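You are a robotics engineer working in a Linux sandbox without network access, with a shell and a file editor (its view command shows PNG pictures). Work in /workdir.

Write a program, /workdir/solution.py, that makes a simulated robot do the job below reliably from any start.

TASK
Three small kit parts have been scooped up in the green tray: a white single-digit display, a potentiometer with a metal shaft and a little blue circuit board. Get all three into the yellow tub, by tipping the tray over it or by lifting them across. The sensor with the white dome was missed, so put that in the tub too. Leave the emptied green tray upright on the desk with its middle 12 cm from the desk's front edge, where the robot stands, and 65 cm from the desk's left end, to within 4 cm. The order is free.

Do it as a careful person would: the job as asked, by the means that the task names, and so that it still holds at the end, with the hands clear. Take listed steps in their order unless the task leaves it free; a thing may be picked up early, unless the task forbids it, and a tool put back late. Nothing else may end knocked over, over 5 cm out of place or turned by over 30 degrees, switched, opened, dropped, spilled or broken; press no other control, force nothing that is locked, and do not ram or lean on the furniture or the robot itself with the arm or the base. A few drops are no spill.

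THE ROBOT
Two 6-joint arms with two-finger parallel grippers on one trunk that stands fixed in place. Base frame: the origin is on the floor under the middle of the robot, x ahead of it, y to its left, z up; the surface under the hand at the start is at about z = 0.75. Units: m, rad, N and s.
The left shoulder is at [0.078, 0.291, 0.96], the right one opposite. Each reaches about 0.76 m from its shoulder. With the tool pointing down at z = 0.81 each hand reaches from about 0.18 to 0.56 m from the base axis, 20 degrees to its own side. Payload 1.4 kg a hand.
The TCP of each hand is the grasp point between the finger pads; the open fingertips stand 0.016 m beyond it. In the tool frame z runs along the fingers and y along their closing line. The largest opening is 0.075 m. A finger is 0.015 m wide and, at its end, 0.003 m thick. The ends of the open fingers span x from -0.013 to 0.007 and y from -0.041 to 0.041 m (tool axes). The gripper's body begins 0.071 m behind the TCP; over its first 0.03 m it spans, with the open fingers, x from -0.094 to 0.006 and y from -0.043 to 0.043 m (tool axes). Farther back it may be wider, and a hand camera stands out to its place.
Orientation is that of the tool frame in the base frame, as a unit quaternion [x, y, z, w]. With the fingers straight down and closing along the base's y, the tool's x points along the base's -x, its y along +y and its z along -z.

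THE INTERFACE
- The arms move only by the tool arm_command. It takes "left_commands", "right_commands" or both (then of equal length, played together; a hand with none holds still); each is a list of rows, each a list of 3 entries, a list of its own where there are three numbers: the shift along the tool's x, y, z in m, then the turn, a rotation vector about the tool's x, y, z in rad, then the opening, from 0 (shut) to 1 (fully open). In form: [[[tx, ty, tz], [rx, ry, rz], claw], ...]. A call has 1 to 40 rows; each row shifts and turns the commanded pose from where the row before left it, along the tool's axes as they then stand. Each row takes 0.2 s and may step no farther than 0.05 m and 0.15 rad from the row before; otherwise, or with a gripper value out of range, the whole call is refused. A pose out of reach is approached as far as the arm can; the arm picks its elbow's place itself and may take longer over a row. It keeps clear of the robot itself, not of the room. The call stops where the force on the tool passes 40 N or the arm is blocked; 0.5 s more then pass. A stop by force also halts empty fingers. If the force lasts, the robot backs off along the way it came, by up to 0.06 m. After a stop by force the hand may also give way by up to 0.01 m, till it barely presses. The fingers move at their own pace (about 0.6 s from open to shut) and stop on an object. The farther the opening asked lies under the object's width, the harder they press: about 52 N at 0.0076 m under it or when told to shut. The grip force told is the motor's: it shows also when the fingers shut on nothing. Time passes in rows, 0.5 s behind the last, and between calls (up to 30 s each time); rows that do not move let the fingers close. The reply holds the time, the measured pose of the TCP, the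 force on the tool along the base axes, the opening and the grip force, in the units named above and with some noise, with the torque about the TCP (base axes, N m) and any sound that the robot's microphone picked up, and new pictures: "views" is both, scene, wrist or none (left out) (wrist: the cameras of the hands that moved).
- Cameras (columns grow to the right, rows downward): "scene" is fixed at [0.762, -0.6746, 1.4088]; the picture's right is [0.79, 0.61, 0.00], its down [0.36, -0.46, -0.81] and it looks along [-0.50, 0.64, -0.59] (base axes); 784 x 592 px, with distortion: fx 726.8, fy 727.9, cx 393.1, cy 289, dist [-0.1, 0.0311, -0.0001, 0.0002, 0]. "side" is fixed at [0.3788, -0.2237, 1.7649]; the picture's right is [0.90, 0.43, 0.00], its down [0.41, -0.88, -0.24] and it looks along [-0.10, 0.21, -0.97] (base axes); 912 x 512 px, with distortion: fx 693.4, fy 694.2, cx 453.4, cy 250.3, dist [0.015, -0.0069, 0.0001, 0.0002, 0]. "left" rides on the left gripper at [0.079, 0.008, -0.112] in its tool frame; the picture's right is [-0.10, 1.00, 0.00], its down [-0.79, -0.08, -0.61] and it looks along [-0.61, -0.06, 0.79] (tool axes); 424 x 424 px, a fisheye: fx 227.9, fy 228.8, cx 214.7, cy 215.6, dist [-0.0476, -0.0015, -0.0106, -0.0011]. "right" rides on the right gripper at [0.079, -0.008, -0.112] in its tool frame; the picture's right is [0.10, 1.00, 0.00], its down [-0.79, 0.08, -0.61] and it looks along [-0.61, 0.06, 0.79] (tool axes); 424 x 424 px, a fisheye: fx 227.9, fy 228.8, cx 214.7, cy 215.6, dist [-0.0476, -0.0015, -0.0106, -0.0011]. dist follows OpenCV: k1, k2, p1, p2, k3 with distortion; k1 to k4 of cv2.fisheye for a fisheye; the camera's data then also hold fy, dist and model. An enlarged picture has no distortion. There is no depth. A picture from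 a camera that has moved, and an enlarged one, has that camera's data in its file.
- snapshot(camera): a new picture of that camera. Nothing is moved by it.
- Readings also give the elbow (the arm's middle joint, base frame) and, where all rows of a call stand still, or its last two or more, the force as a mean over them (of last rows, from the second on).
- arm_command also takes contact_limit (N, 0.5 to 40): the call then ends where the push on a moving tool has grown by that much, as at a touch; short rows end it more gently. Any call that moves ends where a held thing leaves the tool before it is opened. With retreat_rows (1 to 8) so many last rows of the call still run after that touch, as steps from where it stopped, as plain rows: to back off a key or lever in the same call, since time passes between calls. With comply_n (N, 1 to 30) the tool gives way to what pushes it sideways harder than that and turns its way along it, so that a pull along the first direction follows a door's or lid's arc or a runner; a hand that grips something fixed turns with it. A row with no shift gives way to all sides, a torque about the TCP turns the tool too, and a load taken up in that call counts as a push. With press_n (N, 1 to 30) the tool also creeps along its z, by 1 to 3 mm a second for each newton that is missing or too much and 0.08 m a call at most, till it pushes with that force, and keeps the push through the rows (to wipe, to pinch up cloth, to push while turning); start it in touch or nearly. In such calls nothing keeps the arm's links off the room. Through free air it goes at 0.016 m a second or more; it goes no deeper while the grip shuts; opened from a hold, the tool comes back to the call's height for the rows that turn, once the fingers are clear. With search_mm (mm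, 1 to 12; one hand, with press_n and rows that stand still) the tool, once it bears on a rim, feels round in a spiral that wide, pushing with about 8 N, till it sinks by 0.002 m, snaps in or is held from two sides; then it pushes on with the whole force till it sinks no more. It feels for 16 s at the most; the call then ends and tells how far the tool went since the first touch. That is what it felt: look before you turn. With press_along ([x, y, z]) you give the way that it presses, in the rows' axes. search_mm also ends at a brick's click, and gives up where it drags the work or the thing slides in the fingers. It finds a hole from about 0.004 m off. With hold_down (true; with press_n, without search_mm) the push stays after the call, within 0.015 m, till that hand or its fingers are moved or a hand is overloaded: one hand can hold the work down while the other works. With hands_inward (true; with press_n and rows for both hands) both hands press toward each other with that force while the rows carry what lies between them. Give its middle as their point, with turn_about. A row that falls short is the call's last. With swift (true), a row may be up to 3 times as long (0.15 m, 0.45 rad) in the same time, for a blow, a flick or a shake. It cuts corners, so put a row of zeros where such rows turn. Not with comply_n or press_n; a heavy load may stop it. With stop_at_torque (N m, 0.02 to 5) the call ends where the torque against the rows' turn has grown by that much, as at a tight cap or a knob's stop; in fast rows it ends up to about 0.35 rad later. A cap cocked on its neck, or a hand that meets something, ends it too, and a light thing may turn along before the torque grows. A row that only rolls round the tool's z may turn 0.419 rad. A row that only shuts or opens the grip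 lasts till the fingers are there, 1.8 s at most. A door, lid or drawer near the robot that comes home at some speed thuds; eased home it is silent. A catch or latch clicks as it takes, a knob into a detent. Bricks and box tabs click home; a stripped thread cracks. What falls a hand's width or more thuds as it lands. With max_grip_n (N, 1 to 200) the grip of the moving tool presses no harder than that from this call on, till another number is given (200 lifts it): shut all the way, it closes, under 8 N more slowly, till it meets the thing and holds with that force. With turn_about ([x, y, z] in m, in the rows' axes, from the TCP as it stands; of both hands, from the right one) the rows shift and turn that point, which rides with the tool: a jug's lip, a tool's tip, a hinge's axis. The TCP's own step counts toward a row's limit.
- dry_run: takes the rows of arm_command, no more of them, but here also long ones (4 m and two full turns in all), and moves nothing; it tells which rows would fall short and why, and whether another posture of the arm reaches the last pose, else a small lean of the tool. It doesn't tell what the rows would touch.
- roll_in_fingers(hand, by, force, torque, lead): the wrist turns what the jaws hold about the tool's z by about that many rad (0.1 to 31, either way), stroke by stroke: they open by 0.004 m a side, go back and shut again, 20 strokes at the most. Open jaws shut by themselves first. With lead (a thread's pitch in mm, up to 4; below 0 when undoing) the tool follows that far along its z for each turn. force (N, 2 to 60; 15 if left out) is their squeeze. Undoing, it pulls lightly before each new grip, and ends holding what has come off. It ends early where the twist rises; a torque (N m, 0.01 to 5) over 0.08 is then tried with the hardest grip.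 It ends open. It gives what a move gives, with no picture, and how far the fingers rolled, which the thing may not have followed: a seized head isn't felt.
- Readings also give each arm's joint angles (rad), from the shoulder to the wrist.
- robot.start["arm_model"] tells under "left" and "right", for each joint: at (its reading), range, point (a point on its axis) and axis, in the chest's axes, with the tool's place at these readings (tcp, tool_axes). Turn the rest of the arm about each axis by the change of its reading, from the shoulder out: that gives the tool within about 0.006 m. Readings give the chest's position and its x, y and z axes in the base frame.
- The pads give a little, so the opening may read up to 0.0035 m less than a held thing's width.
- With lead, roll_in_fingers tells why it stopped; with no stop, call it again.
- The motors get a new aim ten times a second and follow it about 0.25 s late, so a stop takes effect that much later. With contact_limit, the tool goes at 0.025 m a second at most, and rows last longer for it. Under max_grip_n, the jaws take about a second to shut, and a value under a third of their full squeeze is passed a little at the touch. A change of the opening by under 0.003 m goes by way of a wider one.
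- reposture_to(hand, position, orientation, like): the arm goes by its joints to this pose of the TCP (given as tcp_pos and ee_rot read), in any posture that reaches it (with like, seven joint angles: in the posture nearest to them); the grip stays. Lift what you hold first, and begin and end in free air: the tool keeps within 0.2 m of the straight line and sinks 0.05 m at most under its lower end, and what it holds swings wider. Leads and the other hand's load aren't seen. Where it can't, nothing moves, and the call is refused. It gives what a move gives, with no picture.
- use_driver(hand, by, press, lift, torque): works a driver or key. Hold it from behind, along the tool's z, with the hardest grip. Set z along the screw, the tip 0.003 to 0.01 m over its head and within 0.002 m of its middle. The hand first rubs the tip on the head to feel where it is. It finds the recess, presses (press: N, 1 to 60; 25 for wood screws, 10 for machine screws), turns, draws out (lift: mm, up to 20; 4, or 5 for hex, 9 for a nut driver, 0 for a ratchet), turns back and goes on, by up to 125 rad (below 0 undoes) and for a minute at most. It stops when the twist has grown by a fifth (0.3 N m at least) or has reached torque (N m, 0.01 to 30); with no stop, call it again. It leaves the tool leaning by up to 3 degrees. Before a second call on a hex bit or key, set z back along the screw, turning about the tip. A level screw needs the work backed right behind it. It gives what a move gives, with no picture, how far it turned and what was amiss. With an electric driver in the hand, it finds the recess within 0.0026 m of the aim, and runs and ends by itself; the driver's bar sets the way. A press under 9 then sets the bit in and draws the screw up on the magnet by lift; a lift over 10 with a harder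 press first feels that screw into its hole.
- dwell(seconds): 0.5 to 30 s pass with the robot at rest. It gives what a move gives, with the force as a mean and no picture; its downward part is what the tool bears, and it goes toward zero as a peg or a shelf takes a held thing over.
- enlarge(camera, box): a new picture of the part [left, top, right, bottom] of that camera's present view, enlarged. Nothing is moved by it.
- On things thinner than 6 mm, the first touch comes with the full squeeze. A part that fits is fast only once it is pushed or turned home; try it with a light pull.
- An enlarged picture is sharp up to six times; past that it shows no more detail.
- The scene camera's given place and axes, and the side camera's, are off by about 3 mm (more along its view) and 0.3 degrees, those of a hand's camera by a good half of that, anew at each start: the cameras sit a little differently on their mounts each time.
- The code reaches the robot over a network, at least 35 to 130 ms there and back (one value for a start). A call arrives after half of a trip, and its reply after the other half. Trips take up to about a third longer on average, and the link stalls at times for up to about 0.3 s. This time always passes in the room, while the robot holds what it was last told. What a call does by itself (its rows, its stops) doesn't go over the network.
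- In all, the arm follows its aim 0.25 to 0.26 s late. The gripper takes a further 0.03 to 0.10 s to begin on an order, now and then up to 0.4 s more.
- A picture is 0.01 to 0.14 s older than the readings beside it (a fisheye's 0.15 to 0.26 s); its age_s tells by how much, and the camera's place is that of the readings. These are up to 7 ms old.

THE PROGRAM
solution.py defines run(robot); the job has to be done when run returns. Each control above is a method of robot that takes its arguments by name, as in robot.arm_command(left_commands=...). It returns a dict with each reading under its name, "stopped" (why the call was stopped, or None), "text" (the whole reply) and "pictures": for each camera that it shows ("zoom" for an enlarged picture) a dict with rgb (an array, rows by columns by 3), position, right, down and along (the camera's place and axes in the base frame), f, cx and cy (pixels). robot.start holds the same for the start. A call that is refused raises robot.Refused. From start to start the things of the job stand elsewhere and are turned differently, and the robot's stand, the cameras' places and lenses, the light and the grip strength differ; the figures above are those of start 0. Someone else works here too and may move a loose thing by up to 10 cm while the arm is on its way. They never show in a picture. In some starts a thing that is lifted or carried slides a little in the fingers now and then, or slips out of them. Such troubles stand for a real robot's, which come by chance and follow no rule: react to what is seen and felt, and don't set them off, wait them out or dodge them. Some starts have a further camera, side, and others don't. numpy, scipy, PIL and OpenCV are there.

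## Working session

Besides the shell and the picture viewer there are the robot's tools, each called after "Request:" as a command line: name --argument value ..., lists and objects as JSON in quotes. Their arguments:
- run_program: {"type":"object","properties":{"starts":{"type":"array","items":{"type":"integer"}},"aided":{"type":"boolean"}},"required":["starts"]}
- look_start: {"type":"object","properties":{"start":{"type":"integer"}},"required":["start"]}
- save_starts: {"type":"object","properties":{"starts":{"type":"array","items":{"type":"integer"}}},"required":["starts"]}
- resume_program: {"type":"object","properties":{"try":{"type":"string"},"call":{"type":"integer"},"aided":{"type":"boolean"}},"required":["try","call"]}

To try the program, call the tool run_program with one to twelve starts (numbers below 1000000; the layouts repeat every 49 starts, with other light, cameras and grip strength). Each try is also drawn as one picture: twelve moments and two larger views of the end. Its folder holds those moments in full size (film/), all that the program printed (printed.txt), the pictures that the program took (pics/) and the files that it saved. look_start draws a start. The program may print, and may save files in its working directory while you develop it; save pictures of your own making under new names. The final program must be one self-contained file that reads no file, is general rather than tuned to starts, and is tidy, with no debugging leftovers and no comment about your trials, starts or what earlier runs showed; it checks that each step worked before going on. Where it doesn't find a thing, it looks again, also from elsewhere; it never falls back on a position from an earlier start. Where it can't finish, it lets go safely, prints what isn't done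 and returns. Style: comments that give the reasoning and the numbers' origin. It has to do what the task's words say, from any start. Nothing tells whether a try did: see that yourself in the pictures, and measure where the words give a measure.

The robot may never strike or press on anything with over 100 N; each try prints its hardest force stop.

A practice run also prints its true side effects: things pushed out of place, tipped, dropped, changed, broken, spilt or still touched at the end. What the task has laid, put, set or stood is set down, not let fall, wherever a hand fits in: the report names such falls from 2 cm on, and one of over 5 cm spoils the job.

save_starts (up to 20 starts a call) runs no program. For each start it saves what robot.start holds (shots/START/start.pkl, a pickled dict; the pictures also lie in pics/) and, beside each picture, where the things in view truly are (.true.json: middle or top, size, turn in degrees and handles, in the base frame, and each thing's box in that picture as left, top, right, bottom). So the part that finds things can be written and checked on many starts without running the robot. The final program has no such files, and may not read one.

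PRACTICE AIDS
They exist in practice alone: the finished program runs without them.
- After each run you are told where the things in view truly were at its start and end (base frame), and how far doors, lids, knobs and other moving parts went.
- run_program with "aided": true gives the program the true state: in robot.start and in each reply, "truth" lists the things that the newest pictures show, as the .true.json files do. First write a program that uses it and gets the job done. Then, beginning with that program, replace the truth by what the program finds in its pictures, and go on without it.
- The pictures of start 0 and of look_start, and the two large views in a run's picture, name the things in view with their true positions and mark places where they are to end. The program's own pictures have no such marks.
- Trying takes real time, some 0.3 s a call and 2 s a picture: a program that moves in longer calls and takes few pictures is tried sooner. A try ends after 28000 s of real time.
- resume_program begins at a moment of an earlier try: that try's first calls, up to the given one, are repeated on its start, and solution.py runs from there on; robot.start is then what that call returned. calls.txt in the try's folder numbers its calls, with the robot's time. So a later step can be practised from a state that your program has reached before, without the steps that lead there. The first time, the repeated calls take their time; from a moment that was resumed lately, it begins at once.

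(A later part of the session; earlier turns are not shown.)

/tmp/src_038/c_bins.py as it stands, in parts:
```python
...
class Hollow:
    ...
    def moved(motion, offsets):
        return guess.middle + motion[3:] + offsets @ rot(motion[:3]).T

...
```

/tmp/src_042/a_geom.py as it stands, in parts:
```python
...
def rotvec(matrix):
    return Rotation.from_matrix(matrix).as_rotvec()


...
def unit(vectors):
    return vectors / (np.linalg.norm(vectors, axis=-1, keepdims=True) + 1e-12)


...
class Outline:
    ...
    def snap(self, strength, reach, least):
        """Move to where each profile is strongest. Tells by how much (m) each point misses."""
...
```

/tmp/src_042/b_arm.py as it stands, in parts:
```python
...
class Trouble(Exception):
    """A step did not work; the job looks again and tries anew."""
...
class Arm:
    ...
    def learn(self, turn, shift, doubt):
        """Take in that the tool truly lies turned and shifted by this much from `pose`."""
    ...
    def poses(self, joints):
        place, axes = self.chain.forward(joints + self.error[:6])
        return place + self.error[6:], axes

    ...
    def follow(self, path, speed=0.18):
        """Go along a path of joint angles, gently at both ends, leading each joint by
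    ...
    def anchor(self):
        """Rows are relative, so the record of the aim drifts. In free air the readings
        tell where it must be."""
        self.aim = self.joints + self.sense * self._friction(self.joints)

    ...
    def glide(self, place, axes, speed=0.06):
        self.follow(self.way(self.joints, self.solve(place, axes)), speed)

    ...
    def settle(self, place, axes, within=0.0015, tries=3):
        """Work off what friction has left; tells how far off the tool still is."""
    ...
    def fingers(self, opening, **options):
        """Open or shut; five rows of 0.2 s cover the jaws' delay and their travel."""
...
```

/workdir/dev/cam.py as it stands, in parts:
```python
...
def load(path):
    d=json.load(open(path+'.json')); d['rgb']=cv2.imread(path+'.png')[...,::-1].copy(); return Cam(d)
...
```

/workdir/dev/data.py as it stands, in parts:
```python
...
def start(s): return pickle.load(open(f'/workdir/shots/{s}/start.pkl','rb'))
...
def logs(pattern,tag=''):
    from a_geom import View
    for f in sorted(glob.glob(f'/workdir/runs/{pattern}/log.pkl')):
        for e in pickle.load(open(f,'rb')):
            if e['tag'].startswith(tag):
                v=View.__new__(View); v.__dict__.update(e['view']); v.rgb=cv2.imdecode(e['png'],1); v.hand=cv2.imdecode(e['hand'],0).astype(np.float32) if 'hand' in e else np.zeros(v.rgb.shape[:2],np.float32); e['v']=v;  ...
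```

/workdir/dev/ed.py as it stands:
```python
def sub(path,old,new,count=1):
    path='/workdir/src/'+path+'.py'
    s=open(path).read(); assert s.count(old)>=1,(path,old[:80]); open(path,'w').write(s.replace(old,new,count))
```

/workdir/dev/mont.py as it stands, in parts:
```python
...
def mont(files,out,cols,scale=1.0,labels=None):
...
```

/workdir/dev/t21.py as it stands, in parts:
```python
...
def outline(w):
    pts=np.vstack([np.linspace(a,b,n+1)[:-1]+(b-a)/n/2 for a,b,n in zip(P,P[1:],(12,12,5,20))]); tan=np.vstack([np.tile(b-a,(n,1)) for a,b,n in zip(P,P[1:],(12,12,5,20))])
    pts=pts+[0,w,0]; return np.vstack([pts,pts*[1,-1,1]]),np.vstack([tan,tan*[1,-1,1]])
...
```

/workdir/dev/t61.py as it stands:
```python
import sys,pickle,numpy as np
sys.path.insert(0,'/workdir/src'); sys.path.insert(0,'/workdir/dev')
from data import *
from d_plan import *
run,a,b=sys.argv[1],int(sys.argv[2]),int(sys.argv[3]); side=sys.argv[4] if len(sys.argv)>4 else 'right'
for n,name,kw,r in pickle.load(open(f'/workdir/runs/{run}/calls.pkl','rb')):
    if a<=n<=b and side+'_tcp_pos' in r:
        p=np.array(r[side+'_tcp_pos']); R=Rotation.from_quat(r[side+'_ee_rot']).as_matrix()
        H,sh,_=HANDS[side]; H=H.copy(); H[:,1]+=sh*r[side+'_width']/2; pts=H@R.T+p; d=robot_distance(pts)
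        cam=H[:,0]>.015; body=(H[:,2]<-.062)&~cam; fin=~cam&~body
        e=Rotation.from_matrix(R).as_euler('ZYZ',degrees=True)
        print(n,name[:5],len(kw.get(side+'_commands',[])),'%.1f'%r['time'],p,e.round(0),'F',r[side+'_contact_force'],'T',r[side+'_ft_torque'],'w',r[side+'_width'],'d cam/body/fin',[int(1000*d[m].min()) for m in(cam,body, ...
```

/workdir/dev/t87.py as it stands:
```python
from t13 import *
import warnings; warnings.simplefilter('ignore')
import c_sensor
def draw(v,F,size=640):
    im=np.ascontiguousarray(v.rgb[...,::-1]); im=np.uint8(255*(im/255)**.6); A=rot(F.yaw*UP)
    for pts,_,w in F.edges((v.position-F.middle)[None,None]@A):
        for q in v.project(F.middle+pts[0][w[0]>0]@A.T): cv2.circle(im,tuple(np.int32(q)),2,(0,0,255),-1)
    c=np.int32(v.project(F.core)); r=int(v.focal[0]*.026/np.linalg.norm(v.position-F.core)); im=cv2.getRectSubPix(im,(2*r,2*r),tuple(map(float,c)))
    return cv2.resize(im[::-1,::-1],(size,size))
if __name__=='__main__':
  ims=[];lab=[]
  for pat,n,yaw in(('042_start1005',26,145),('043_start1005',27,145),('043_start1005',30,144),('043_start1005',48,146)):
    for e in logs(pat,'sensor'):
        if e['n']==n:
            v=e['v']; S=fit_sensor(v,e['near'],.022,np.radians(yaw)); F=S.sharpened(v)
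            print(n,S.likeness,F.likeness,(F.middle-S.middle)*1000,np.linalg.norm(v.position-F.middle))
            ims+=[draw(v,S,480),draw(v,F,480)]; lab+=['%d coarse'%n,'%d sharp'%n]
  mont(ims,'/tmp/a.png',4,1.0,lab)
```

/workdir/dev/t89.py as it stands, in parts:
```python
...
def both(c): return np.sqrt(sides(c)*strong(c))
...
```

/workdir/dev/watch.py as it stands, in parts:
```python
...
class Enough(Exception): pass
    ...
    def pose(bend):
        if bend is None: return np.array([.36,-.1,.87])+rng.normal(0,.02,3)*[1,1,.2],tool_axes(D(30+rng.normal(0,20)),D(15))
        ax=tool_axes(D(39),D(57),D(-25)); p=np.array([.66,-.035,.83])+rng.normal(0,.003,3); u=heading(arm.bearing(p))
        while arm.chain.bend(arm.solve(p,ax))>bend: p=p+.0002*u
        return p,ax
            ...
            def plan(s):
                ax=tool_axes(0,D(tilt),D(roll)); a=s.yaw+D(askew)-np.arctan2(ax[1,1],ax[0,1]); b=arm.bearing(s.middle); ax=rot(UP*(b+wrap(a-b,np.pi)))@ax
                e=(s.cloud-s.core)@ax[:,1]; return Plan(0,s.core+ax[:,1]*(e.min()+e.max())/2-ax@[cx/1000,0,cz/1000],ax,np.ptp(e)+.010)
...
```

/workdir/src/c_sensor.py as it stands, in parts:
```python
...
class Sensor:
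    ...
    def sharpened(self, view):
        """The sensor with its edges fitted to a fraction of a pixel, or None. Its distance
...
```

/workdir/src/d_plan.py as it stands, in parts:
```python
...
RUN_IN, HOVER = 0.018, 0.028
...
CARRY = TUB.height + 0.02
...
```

```bash
cd /workdir/dev; python t61.py 043_start1003 24 36 | cut -c1-150;  python t61.py 043_start1003 54 72 | cut -c1-150; echo; python t61.py 043_start1006 59 73 | cut -c1-150; cat t77.py
```

```text
24 arm_c 12 50.1 [ 0.6989 -0.0152  0.8197] [ 41. 121. -26.] F [-5.8, -2.3, 1.8] T [-0.05, 0.03, -0.05] w 0.04 d cam/body/fin [434, 431, 455] elb 0.824
25 dwell 0 51.2 [ 0.6989 -0.0153  0.8197] [ 41. 121. -26.] F [-7.3, -2.1, 1.7] T [-0.03, 0.05, -0.05] w 0.04 d cam/body/fin [434, 431, 455] elb 0.824 
27 arm_c 5 54.2 [ 0.6978 -0.0212  0.7874] [ 40. 122. -26.] F [3.6, 0.5, 1.8] T [-0.05, 0.09, 0.03] w 0.0371 d cam/body/fin [431, 429, 455] elb 0.85 No
28 arm_c 2 55.2 [ 0.6998 -0.0215  0.7892] [ 39. 121. -26.] F [7.8, 3.8, -0.5] T [-0.05, 0.11, 0.02] w 0.0371 d cam/body/fin [431, 430, 457] elb 0.84 N
29 arm_c 5 56.9 [ 0.7111 -0.0123  0.7797] [ 40. 122. -26.] F [-15.0, -6.9, 4.1] T [0.07, -0.08, 0.02] w 0.0371 d cam/body/fin [444, 442, 468] elb 0.59
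30 dwell 0 57.9 [ 0.7114 -0.0122  0.78  ] [ 40. 122. -26.] F [-0.4, -0.4, 1.3] T [0.01, -0.03, 0.06] w 0.0371 d cam/body/fin [444, 442, 468] elb 0.588
32 arm_c 2 59.3 [ 0.7114 -0.0102  0.7798] [ 39. 121. -26.] F [-1.3, -0.7, 0.7] T [0.02, -0.02, -0.01] w 0.0371 d cam/body/fin [444, 442, 468] elb 0.57
33 arm_c 2 60.3 [ 0.7117 -0.0084  0.7797] [ 40. 121. -26.] F [-0.2, -0.6, -0.1] T [0.02, -0.04, 0.07] w 0.0371 d cam/body/fin [444, 443, 469] elb 0.55
34 arm_c 5 62.6 [ 0.7115 -0.0077  0.7774] [ 39. 121. -26.] F [-4.7, -2.4, 1.7] T [0.0, -0.06, 0.03] w 0.0259 d cam/body/fin [443, 442, 473] elb 0.564 
35 arm_c 4 64.0 [ 0.7037 -0.0155  0.797 ] [ 40. 122. -26.] F [10.1, 5.4, -2.3] T [-0.02, 0.11, -0.04] w 0.0259 d cam/body/fin [436, 435, 465] elb 0.74
36 arm_c 7 66.0 [ 0.7038 -0.0161  0.8481] [ 40. 121. -26.] F [-1.1, 0.1, -1.3] T [0.07, -0.05, -0.04] w 0.0259 d cam/body/fin [437, 435, 465] elb 0.71
54 arm_c 12 96.1 [ 0.6975 -0.0243  0.8142] [ 39. 122. -25.] F [-9.5, -3.5, 0.8] T [-0.01, -0.03, -0.05] w 0.0416 d cam/body/fin [428, 428, 453] elb 0.
55 dwell 0 97.1 [ 0.6985 -0.0239  0.8144] [ 39. 121. -25.] F [-8.7, -2.5, 1.6] T [0.02, -0.03, -0.03] w 0.0392 d cam/body/fin [429, 429, 455] elb 0.85
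57 arm_c 5 99.8 [ 0.7001 -0.0276  0.7862] [ 39. 122. -24.] F [-12.4, -3.8, 3.6] T [-0.03, 0.06, -0.01] w 0.0392 d cam/body/fin [430, 431, 456] elb 0.8
58 arm_c 2 100.8 [ 0.7031 -0.0265  0.7905] [ 39. 121. -24.] F [-10.3, -3.4, 2.2] T [0.0, -0.06, 0.01] w 0.0392 d cam/body/fin [433, 434, 459] elb 0.81
59 arm_c 2 101.8 [ 0.7019 -0.029   0.7849] [ 39. 122. -25.] F [2.6, 0.6, 0.3] T [-0.02, 0.06, 0.03] w 0.0392 d cam/body/fin [431, 433, 458] elb 0.833 
60 arm_c 2 102.7 [ 0.701  -0.0266  0.7867] [ 39. 122. -24.] F [-9.1, -4.2, 1.2] T [0.01, -0.06, -0.02] w 0.0392 d cam/body/fin [431, 432, 457] elb 0.8
61 arm_c 5 104.3 [ 0.7165 -0.0172  0.7885] [ 39. 121. -25.] F [-1.3, -1.7, 1.0] T [0.0, 0.01, 0.02] w 0.0392 d cam/body/fin [446, 447, 472] elb 0.581 
62 arm_c 2 105.3 [ 0.7139 -0.0166  0.7791] [ 39. 121. -25.] F [3.0, 1.1, 2.0] T [0.04, 0.01, 0.02] w 0.0392 d cam/body/fin [444, 444, 470] elb 0.606 N
63 arm_c 2 106.2 [ 0.7138 -0.0198  0.7787] [ 39. 121. -25.] F [-14.6, -4.6, 3.7] T [0.01, -0.11, -0.05] w 0.0392 d cam/body/fin [443, 444, 470] elb 0.
64 arm_c 2 107.2 [ 0.7129 -0.0176  0.7791] [ 39. 121. -25.] F [-6.3, -2.8, 2.1] T [0.02, -0.16, 0.04] w 0.0392 d cam/body/fin [443, 444, 469] elb 0.59
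65 dwell 0 108.3 [ 0.7129 -0.0176  0.7792] [ 39. 121. -25.] F [-6.2, -2.2, 1.8] T [0.05, -0.1, 0.05] w 0.0392 d cam/body/fin [443, 444, 469] elb 0.597
67 arm_c 2 109.6 [ 0.7129 -0.0166  0.7803] [ 39. 122. -24.] F [-10.5, -4.0, 2.8] T [0.05, -0.06, 0.06] w 0.0392 d cam/body/fin [442, 444, 469] elb 0.5
68 arm_c 2 110.6 [ 0.7148 -0.0155  0.7797] [ 39. 121. -25.] F [-8.4, -3.9, 1.9] T [0.0, -0.05, 0.0] w 0.0392 d cam/body/fin [445, 445, 471] elb 0.559 
69 arm_c 2 111.6 [ 0.7143 -0.0147  0.7793] [ 39. 121. -25.] F [1.1, -0.5, 1.4] T [-0.03, 0.06, 0.07] w 0.0392 d cam/body/fin [444, 445, 470] elb 0.555
70 arm_c 5 114.1 [ 0.714  -0.0122  0.7816] [ 39. 121. -24.] F [-5.0, -2.3, 2.3] T [0.01, 0.04, 0.06] w 0.0236 d cam/body/fin [444, 445, 476] elb 0.532
71 arm_c 4 115.5 [ 0.7106 -0.018   0.7977] [ 39. 121. -25.] F [3.3, 1.0, -1.7] T [-0.02, 0.02, -0.02] w 0.011 d cam/body/fin [441, 441, 477] elb 0.66 
72 arm_c 5 117.0 [ 0.7101 -0.0177  0.7972] [ 39. 121. -25.] F [-7.2, -2.5, 1.6] T [0.01, 0.01, -0.02] w 0.0 d cam/body/fin [440, 441, 481] elb 0.66 No

59 arm_c 12 103.7 [ 0.7096 -0.0707  0.8166] [ 44. 123. -23.] F [-2.0, 1.2, 0.4] T [-0.02, 0.07, -0.06] w 0.0389 d cam/body/fin [448, 444, 467] elb 0.8
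60 dwell 0 104.8 [ 0.7096 -0.0707  0.8164] [ 44. 123. -23.] F [-4.9, -2.0, 1.5] T [0.01, 0.03, -0.08] w 0.0389 d cam/body/fin [448, 444, 467] elb 0.80
62 arm_c 5 107.9 [ 0.7061 -0.0741  0.785 ] [ 43. 124. -23.] F [-1.0, -0.1, 2.0] T [0.01, 0.09, -0.05] w 0.036 d cam/body/fin [444, 441, 465] elb 0.833
63 arm_c 2 108.9 [ 0.7077 -0.0741  0.7846] [ 43. 124. -24.] F [-8.0, -2.4, 1.8] T [0.01, 0.03, -0.04] w 0.036 d cam/body/fin [446, 442, 466] elb 0.819
64 arm_c 2 109.9 [ 0.7104 -0.0726  0.7886] [ 43. 123. -24.] F [-5.2, -1.4, 1.8] T [-0.04, -0.02, -0.04] w 0.036 d cam/body/fin [449, 444, 469] elb 0.8
65 arm_c 2 110.9 [ 0.7082 -0.073   0.7857] [ 43. 124. -23.] F [-4.8, -0.5, 1.1] T [0.01, -0.04, 0.05] w 0.036 d cam/body/fin [446, 443, 467] elb 0.817
66 arm_c 5 112.5 [ 0.7183 -0.0602  0.7797] [ 44. 123. -24.] F [-8.1, -2.7, 1.1] T [0.01, -0.09, 0.05] w 0.036 d cam/body/fin [457, 453, 477] elb 0.59 
67 arm_c 2 113.5 [ 0.7205 -0.0625  0.7768] [ 43. 123. -24.] F [-2.4, -0.8, 0.3] T [0.04, -0.03, 0.03] w 0.036 d cam/body/fin [459, 455, 479] elb 0.59 
68 arm_c 2 114.6 [ 0.7191 -0.0623  0.7756] [ 43. 123. -24.] F [7.5, 2.3, 0.1] T [-0.02, 0.02, 0.04] w 0.036 d cam/body/fin [458, 453, 478] elb 0.599 N
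69 arm_c 2 115.6 [ 0.7191 -0.0628  0.7754] [ 43. 123. -24.] F [1.8, 1.4, 0.5] T [0.0, -0.06, 0.07] w 0.036 d cam/body/fin [458, 453, 478] elb 0.599 No
70 dwell 0 116.7 [ 0.7191 -0.0628  0.7754] [ 43. 123. -24.] F [1.3, 0.1, 0.0] T [-0.02, -0.08, 0.0] w 0.036 d cam/body/fin [458, 453, 478] elb 0.599 N
72 arm_c 5 119.3 [ 0.7191 -0.0624  0.7783] [ 43. 124. -23.] F [3.6, 1.5, 1.0] T [-0.03, 0.11, 0.04] w 0.0244 d cam/body/fin [458, 454, 482] elb 0.571 
73 arm_c 4 120.8 [ 0.7123 -0.0662  0.7978] [ 44. 124. -24.] F [6.8, 1.5, -1.9] T [0.01, 0.06, -0.09] w 0.0234 d cam/body/fin [452, 447, 476] elb 0.724
from data import *
import sys
pat=sys.argv[1]; ns=set(map(int,sys.argv[4:])); cols,size=int(sys.argv[2]),int(sys.argv[3]); ims=[];lab=[]; seen=set()
for e in logs(pat):
    if e['n'] in ns and e['n'] not in seen:
        seen.add(e['n']); i=e['v'].rgb[...,::-1]; k=size/max(i.shape[:2]); i=cv2.resize(i,None,fx=k,fy=k,interpolation=cv2.INTER_AREA)
        if e['v'].position[2]<1.35: i=i[::-1,::-1]
        i=np.uint8(255*(i/255)**.7)
        ims.append(np.ascontiguousarray(i)); lab.append('#%d '%e['n']+e['tag'])
mont(ims,'/tmp/a.png',cols,1.0,lab)
```

```bash
cd /workdir/dev; cat > t90.py <<'E'
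from t13 import *
ims=[];lab=[]
for pat,n in(('043_start1003',31),('043_start1003',66),('043_start1006',35),('043_start1006',71),('043_start991',34),('043_start988',65)):
    for e in logs(pat,'zoom'):
        if e['n']==n:
            i=e['v'].rgb[...,::-1]; i=cv2.resize(i,(620,620),interpolation=cv2.INTER_AREA)[::-1,::-1]; ims.append(np.ascontiguousarray(np.uint8(255*(i/255)**.55))); lab.append(pat[9:]+' %d'%n)
mont(ims,'/tmp/a.png',3,1.0,lab)
E
python t90.py
```

```text
(no output)
```

View /tmp/a.png

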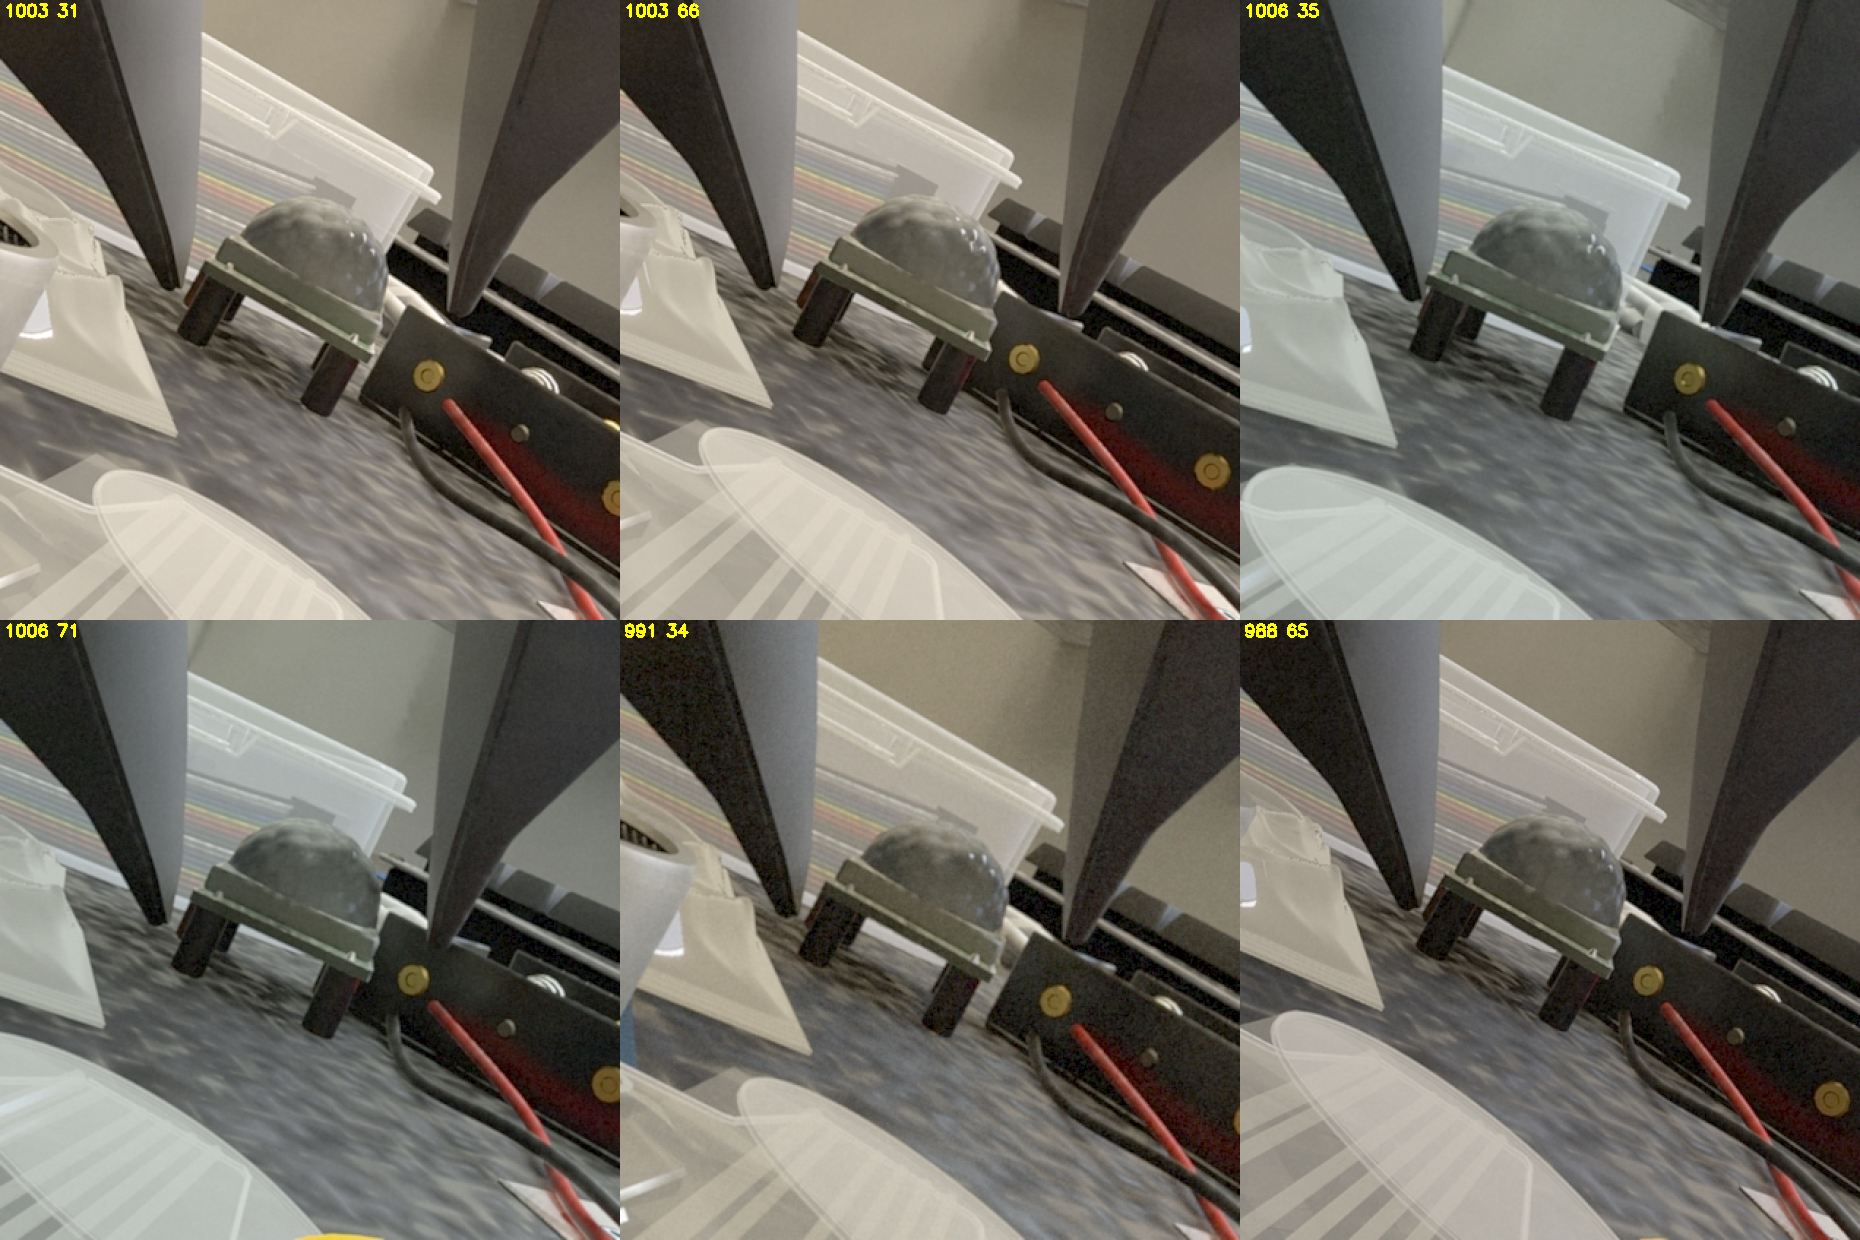

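```bash
cd /workdir/dev; python - <<'E'
from ed import sub
sub('c_sensor',"""        best_share, best = 0.35, None
        for farther in (0.0, 0.006, -0.006, 0.012):
""","""        # A fit at a wrong distance can match one flank, but never both.
        level = unit(np.cross(sight, UP))
        flanks = [lengths[shown] * abs(normals @ level) * (side * outline.arms @ level > 0) for side in (1, -1)]
        best_share, best = 0.3, None
        for farther in (0.0, 0.006, -0.006, 0.012, -0.012):
""")
sub('c_sensor',"""                misses = outline.snap(np.choose(kinds[shown, None], [line, step, abs(step), step]), reach, 0.25)
            share = np.average(misses < 0.0001, weights=lengths[shown])
""","""                strength = np.nan_to_num(np.choose(kinds[shown, None], [line, step, abs(step), step]))
                matched = (outline.snap(strength, reach, 0.25) < 0.0001) * np.tanh(strength.max(1))
            whole, left, right = (matched @ weights / (weights.sum() + 1e-9)
                                  for weights in (lengths[shown], *flanks))
            share = np.sqrt(whole * min(left, right))
""")
sub('b_arm',"""            fell_short = any('out of reach' in key for key in self.reading)
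            if self.reading['stopped'] or fell_short:
                # The robot has dropped the rest of its aim, so start afresh from the reading.
                self.aim, self.sense = self.joints, np.zeros(6)
                break
        if self.reading['stopped']:
            raise Trouble(f"the {self.side} arm was stopped: {self.reading['stopped']}")
""","""            if self.reading['stopped']:
                # After a stop the robot aims at the pose that it reads.
                self.aim, self.sense = self.joints, np.zeros(6)
                raise Trouble(f"the {self.side} arm was stopped: {self.reading['stopped']}")
""")
sub('b_arm',"""    def _missing(self, place, axes):""","""    def rise(self, height):
        \"\"\"Go straight up. After a touch the aim may lie far under its record, so this goes
        on until the readings confirm the height.\"\"\"
        place, axes = self.pose
        for _ in range(4):
            if self.pose[0][2] > height - 0.01:
                break
            self.glide(np.r_[place[:2], height], axes)
            self.anchor()

    def _missing(self, place, axes):""")
sub('d_plan',"""    arm.follow(best, speed)
    if np.linalg.norm(arm.pose[0] - arm.poses(best[-1])[0]) > 0.03:
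        raise Trouble(f'the {arm.side} hand did not get where it was sent')
    arm.anchor()
""","""    arm.follow(best, speed)
    arm.anchor()
    if np.linalg.norm(arm.pose[0] - arm.poses(best[-1])[0]) > 0.03:
        raise Trouble(f'the {arm.side} hand did not get where it was sent')
""")
sub('f_job',"""        arm.glide(start, plan.axes)
        arm.anchor()
        arm.settle(start, plan.axes)
        arm.anchor()
        arm.glide(plan.place""","""        for _ in range(3):
            arm.glide(start, plan.axes)
            arm.anchor()
            off = arm.settle(start, plan.axes)
            arm.anchor()
            if off < 0.005:
                break
            arm.rise(start[2] + HOVER)
        else:
            raise Trouble(f'the {arm.side} hand did not come into line')
        arm.glide(plan.place""")
sub('f_job',"""        arm.glide(end.place + (RUN_IN + HOVER) * UP, end.axes)
""","""        arm.rise(end.place[2] + RUN_IN + HOVER)
""")
sub('f_job',"""        away = plan.place + 0.01 * (UP - plan.axes[:, 2])
        arm.glide(away, plan.axes)
        arm.glide(np.r_[away[:2], plan.place[2] + CARRY], plan.axes)
""","""        arm.glide(plan.place + 0.01 * (UP - plan.axes[:, 2]), plan.axes)
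        arm.rise(plan.place[2] + CARRY)
""")
sub('f_job',"""        arm.glide(plan.place + CARRY * UP, plan.axes)

    def count""","""        arm.rise(plan.place[2] + CARRY)

    def count""")
sub('f_job',"""            place, axes = arm.pose
            if not (self.load and self.load.arm is arm):
                arm.opening = max(arm.opening, arm.width + 0.008, 0.02)
                if place[2] < DESK + CARRY:
                    arm.fingers(arm.opening)
            if place[2] < DESK + CARRY:
                arm.glide(np.r_[place[:2], DESK + CARRY + 0.015], axes)
""","""            if not (self.load and self.load.arm is arm):
                arm.opening = max(arm.opening, arm.width + 0.008, 0.02)
                if arm.pose[0][2] < DESK + CARRY:
                    arm.fingers(arm.opening)
            arm.rise(DESK + CARRY + 0.015)
""")
sub('f_job',"""        place = arm.pose[0]
        arm.learn(np.eye(3), shift, np.array([1, 1, 1, slack, slack, 0.001]))
        found.middle = found.middle + arm.pose[0] - place
""","""        place, axes = arm.pose
        arm.learn(np.eye(3), shift, np.array([1, 1, 1, slack, slack, 0.001]))
        turn = arm.pose[1] @ axes.T
        found.middle, found.yaw = arm.pose[0] + turn @ (found.middle - place), found.yaw + rotvec(turn)[2]
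""")
E
python t87.py; grep -n "def sight_sensor" -A24 ../src/f_job.py
```

```text
26 0.6911401198788032 0.47963994243954816 [-1.3503 -1.5566  1.1061] 0.15944728581974263
27 0.6909633933441118 0.48425972980981524 [-1.7111 -2.0974  1.287 ] 0.15901446665922614
385:    def sight_sensor(self, arm):
386-        """Measure the sensor from the hand. Its height is known, which sets the arm's."""
387-        known = self.sensor
388-        view = arm.look(known.middle, 0.04)
389-        # From under 25 degrees above it, a free search would mistake its distance and turn.
390-        grazing = unit(view.position - known.middle)[2] < np.sin(np.radians(25))
391-        found = fit_sensor(view, known.middle, 0.022, known.yaw if grazing else None)
392-        if found.likeness < (0.35 if grazing else 0.47):
393-            self.sensor = None
394-            self.not_sensor.append(known.middle)
395-            raise Trouble('the sensor is not where it seemed to be')
396-        found = found.sharpened(view) or found
397-        shift = np.r_[known.middle[:2], Sensor.STANDING] - found.middle
398-        slack = 0.004 if np.linalg.norm(shift) < 0.02 else 1.0
399-        place, axes = arm.pose
400-        arm.learn(np.eye(3), shift, np.array([1, 1, 1, slack, slack, 0.001]))
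401-        turn = arm.pose[1] @ axes.T
402-        found.middle, found.yaw = arm.pose[0] + turn @ (found.middle - place), found.yaw + rotvec(turn)[2]
403-        self.sensor = found
404-        return found
405-
406-    def take_in_sight(self, arm, sight, is_sensor):
407-        """Take a thing outside the tray. The arm's error changes with its posture, so
408-        `sight` measures the thing anew until the hand hovers where it is to grasp."""
409-        plan = NO_PLANTraceback (most recent call last):
  File "/workdir/dev/t87.py", line 16, in <module>
    print(n,S.likeness,F.likeness,(F.middle-S.middle)*1000,np.linalg.norm(v.position-F.middle))
                       ^^^^^^^^^^
AttributeError: 'NoneType' object has no attribute 'likeness'
```

```bash
cd /workdir/dev; python - <<'E'
from ed import sub
sub('f_job',"""        if found.likeness < (0.35 if grazing else 0.47):
            self.sensor = None
            self.not_sensor.append(known.middle)
            raise Trouble('the sensor is not where it seemed to be')
        found = found.sharpened(view) or found
        shift""","""        sharp = found.likeness > (0.35 if grazing else 0.47) and found.sharpened(view)
        # Without sharp edges the distance is a guess, which holds only if nothing has moved.
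        if not (sharp or found.likeness > 0.47 and np.linalg.norm(found.middle - known.middle) < 0.012):
            self.sensor = None
            self.not_sensor += [] if grazing else [known.middle]
            raise Trouble('the sensor is not where it seemed to be')
        found = sharp or found
        shift""")
E
cd ../runs; for d in 03[4-9]* 04*; do grep -q "goal err" $d/notes.txt 2>/dev/null && { echo $d $(grep -E "front|  end|goal err" $d/notes.txt | cut -c9- | tr '\n' '|' | cut -c1-330); } ; done
```

```text
035_start1025 8 front 0.0 [0.261 0.1548 0.75 ] 0.74|3 end 0.6270000000000004|5 end 0.6310000000000004|0 end 0.6270000000000004|2 end 0.6310000000000004|2 goal err [ 1. -14.2 0. ]|
035_start104 0 front -45.5 [ 0.2553 -0.0326 0.75 ] 0.4|5 end 0.6300000000000004|7 end 0.6340000000000005|2 end 0.6210000000000004|4 end 0.6250000000000004|4 goal err [ -6.7 -14.1 0. ]|
035_start112 5 front -44.5 [ 0.294 -0.0148 0.75 ] 0.27|0 front -46.0 [0.2813 0.0064 0.75 ] 0.45|0 end 0.6210000000000004|2 end 0.6280000000000004|7 end 0.6240000000000004|9 end 0.6280000000000004|9 goal err [-16.1 -20.3 0. ]|
035_start988 8 front -0.5 [0.2551 0.2095 0.75 ] 0.99|3 end 0.6480000000000005|5 end 0.6280000000000004|0 end 0.6270000000000004|2 end 0.6310000000000004|2 goal err [ -5.1 -12.1 0. ]|
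```

```bash
cd /workdir; cat > solution.py <<'E'
import sys; sys.path.insert(0,'/workdir/dev')
import watch
def run(robot): watch.run(robot,False,6)
E
```

```text
(no output)
```

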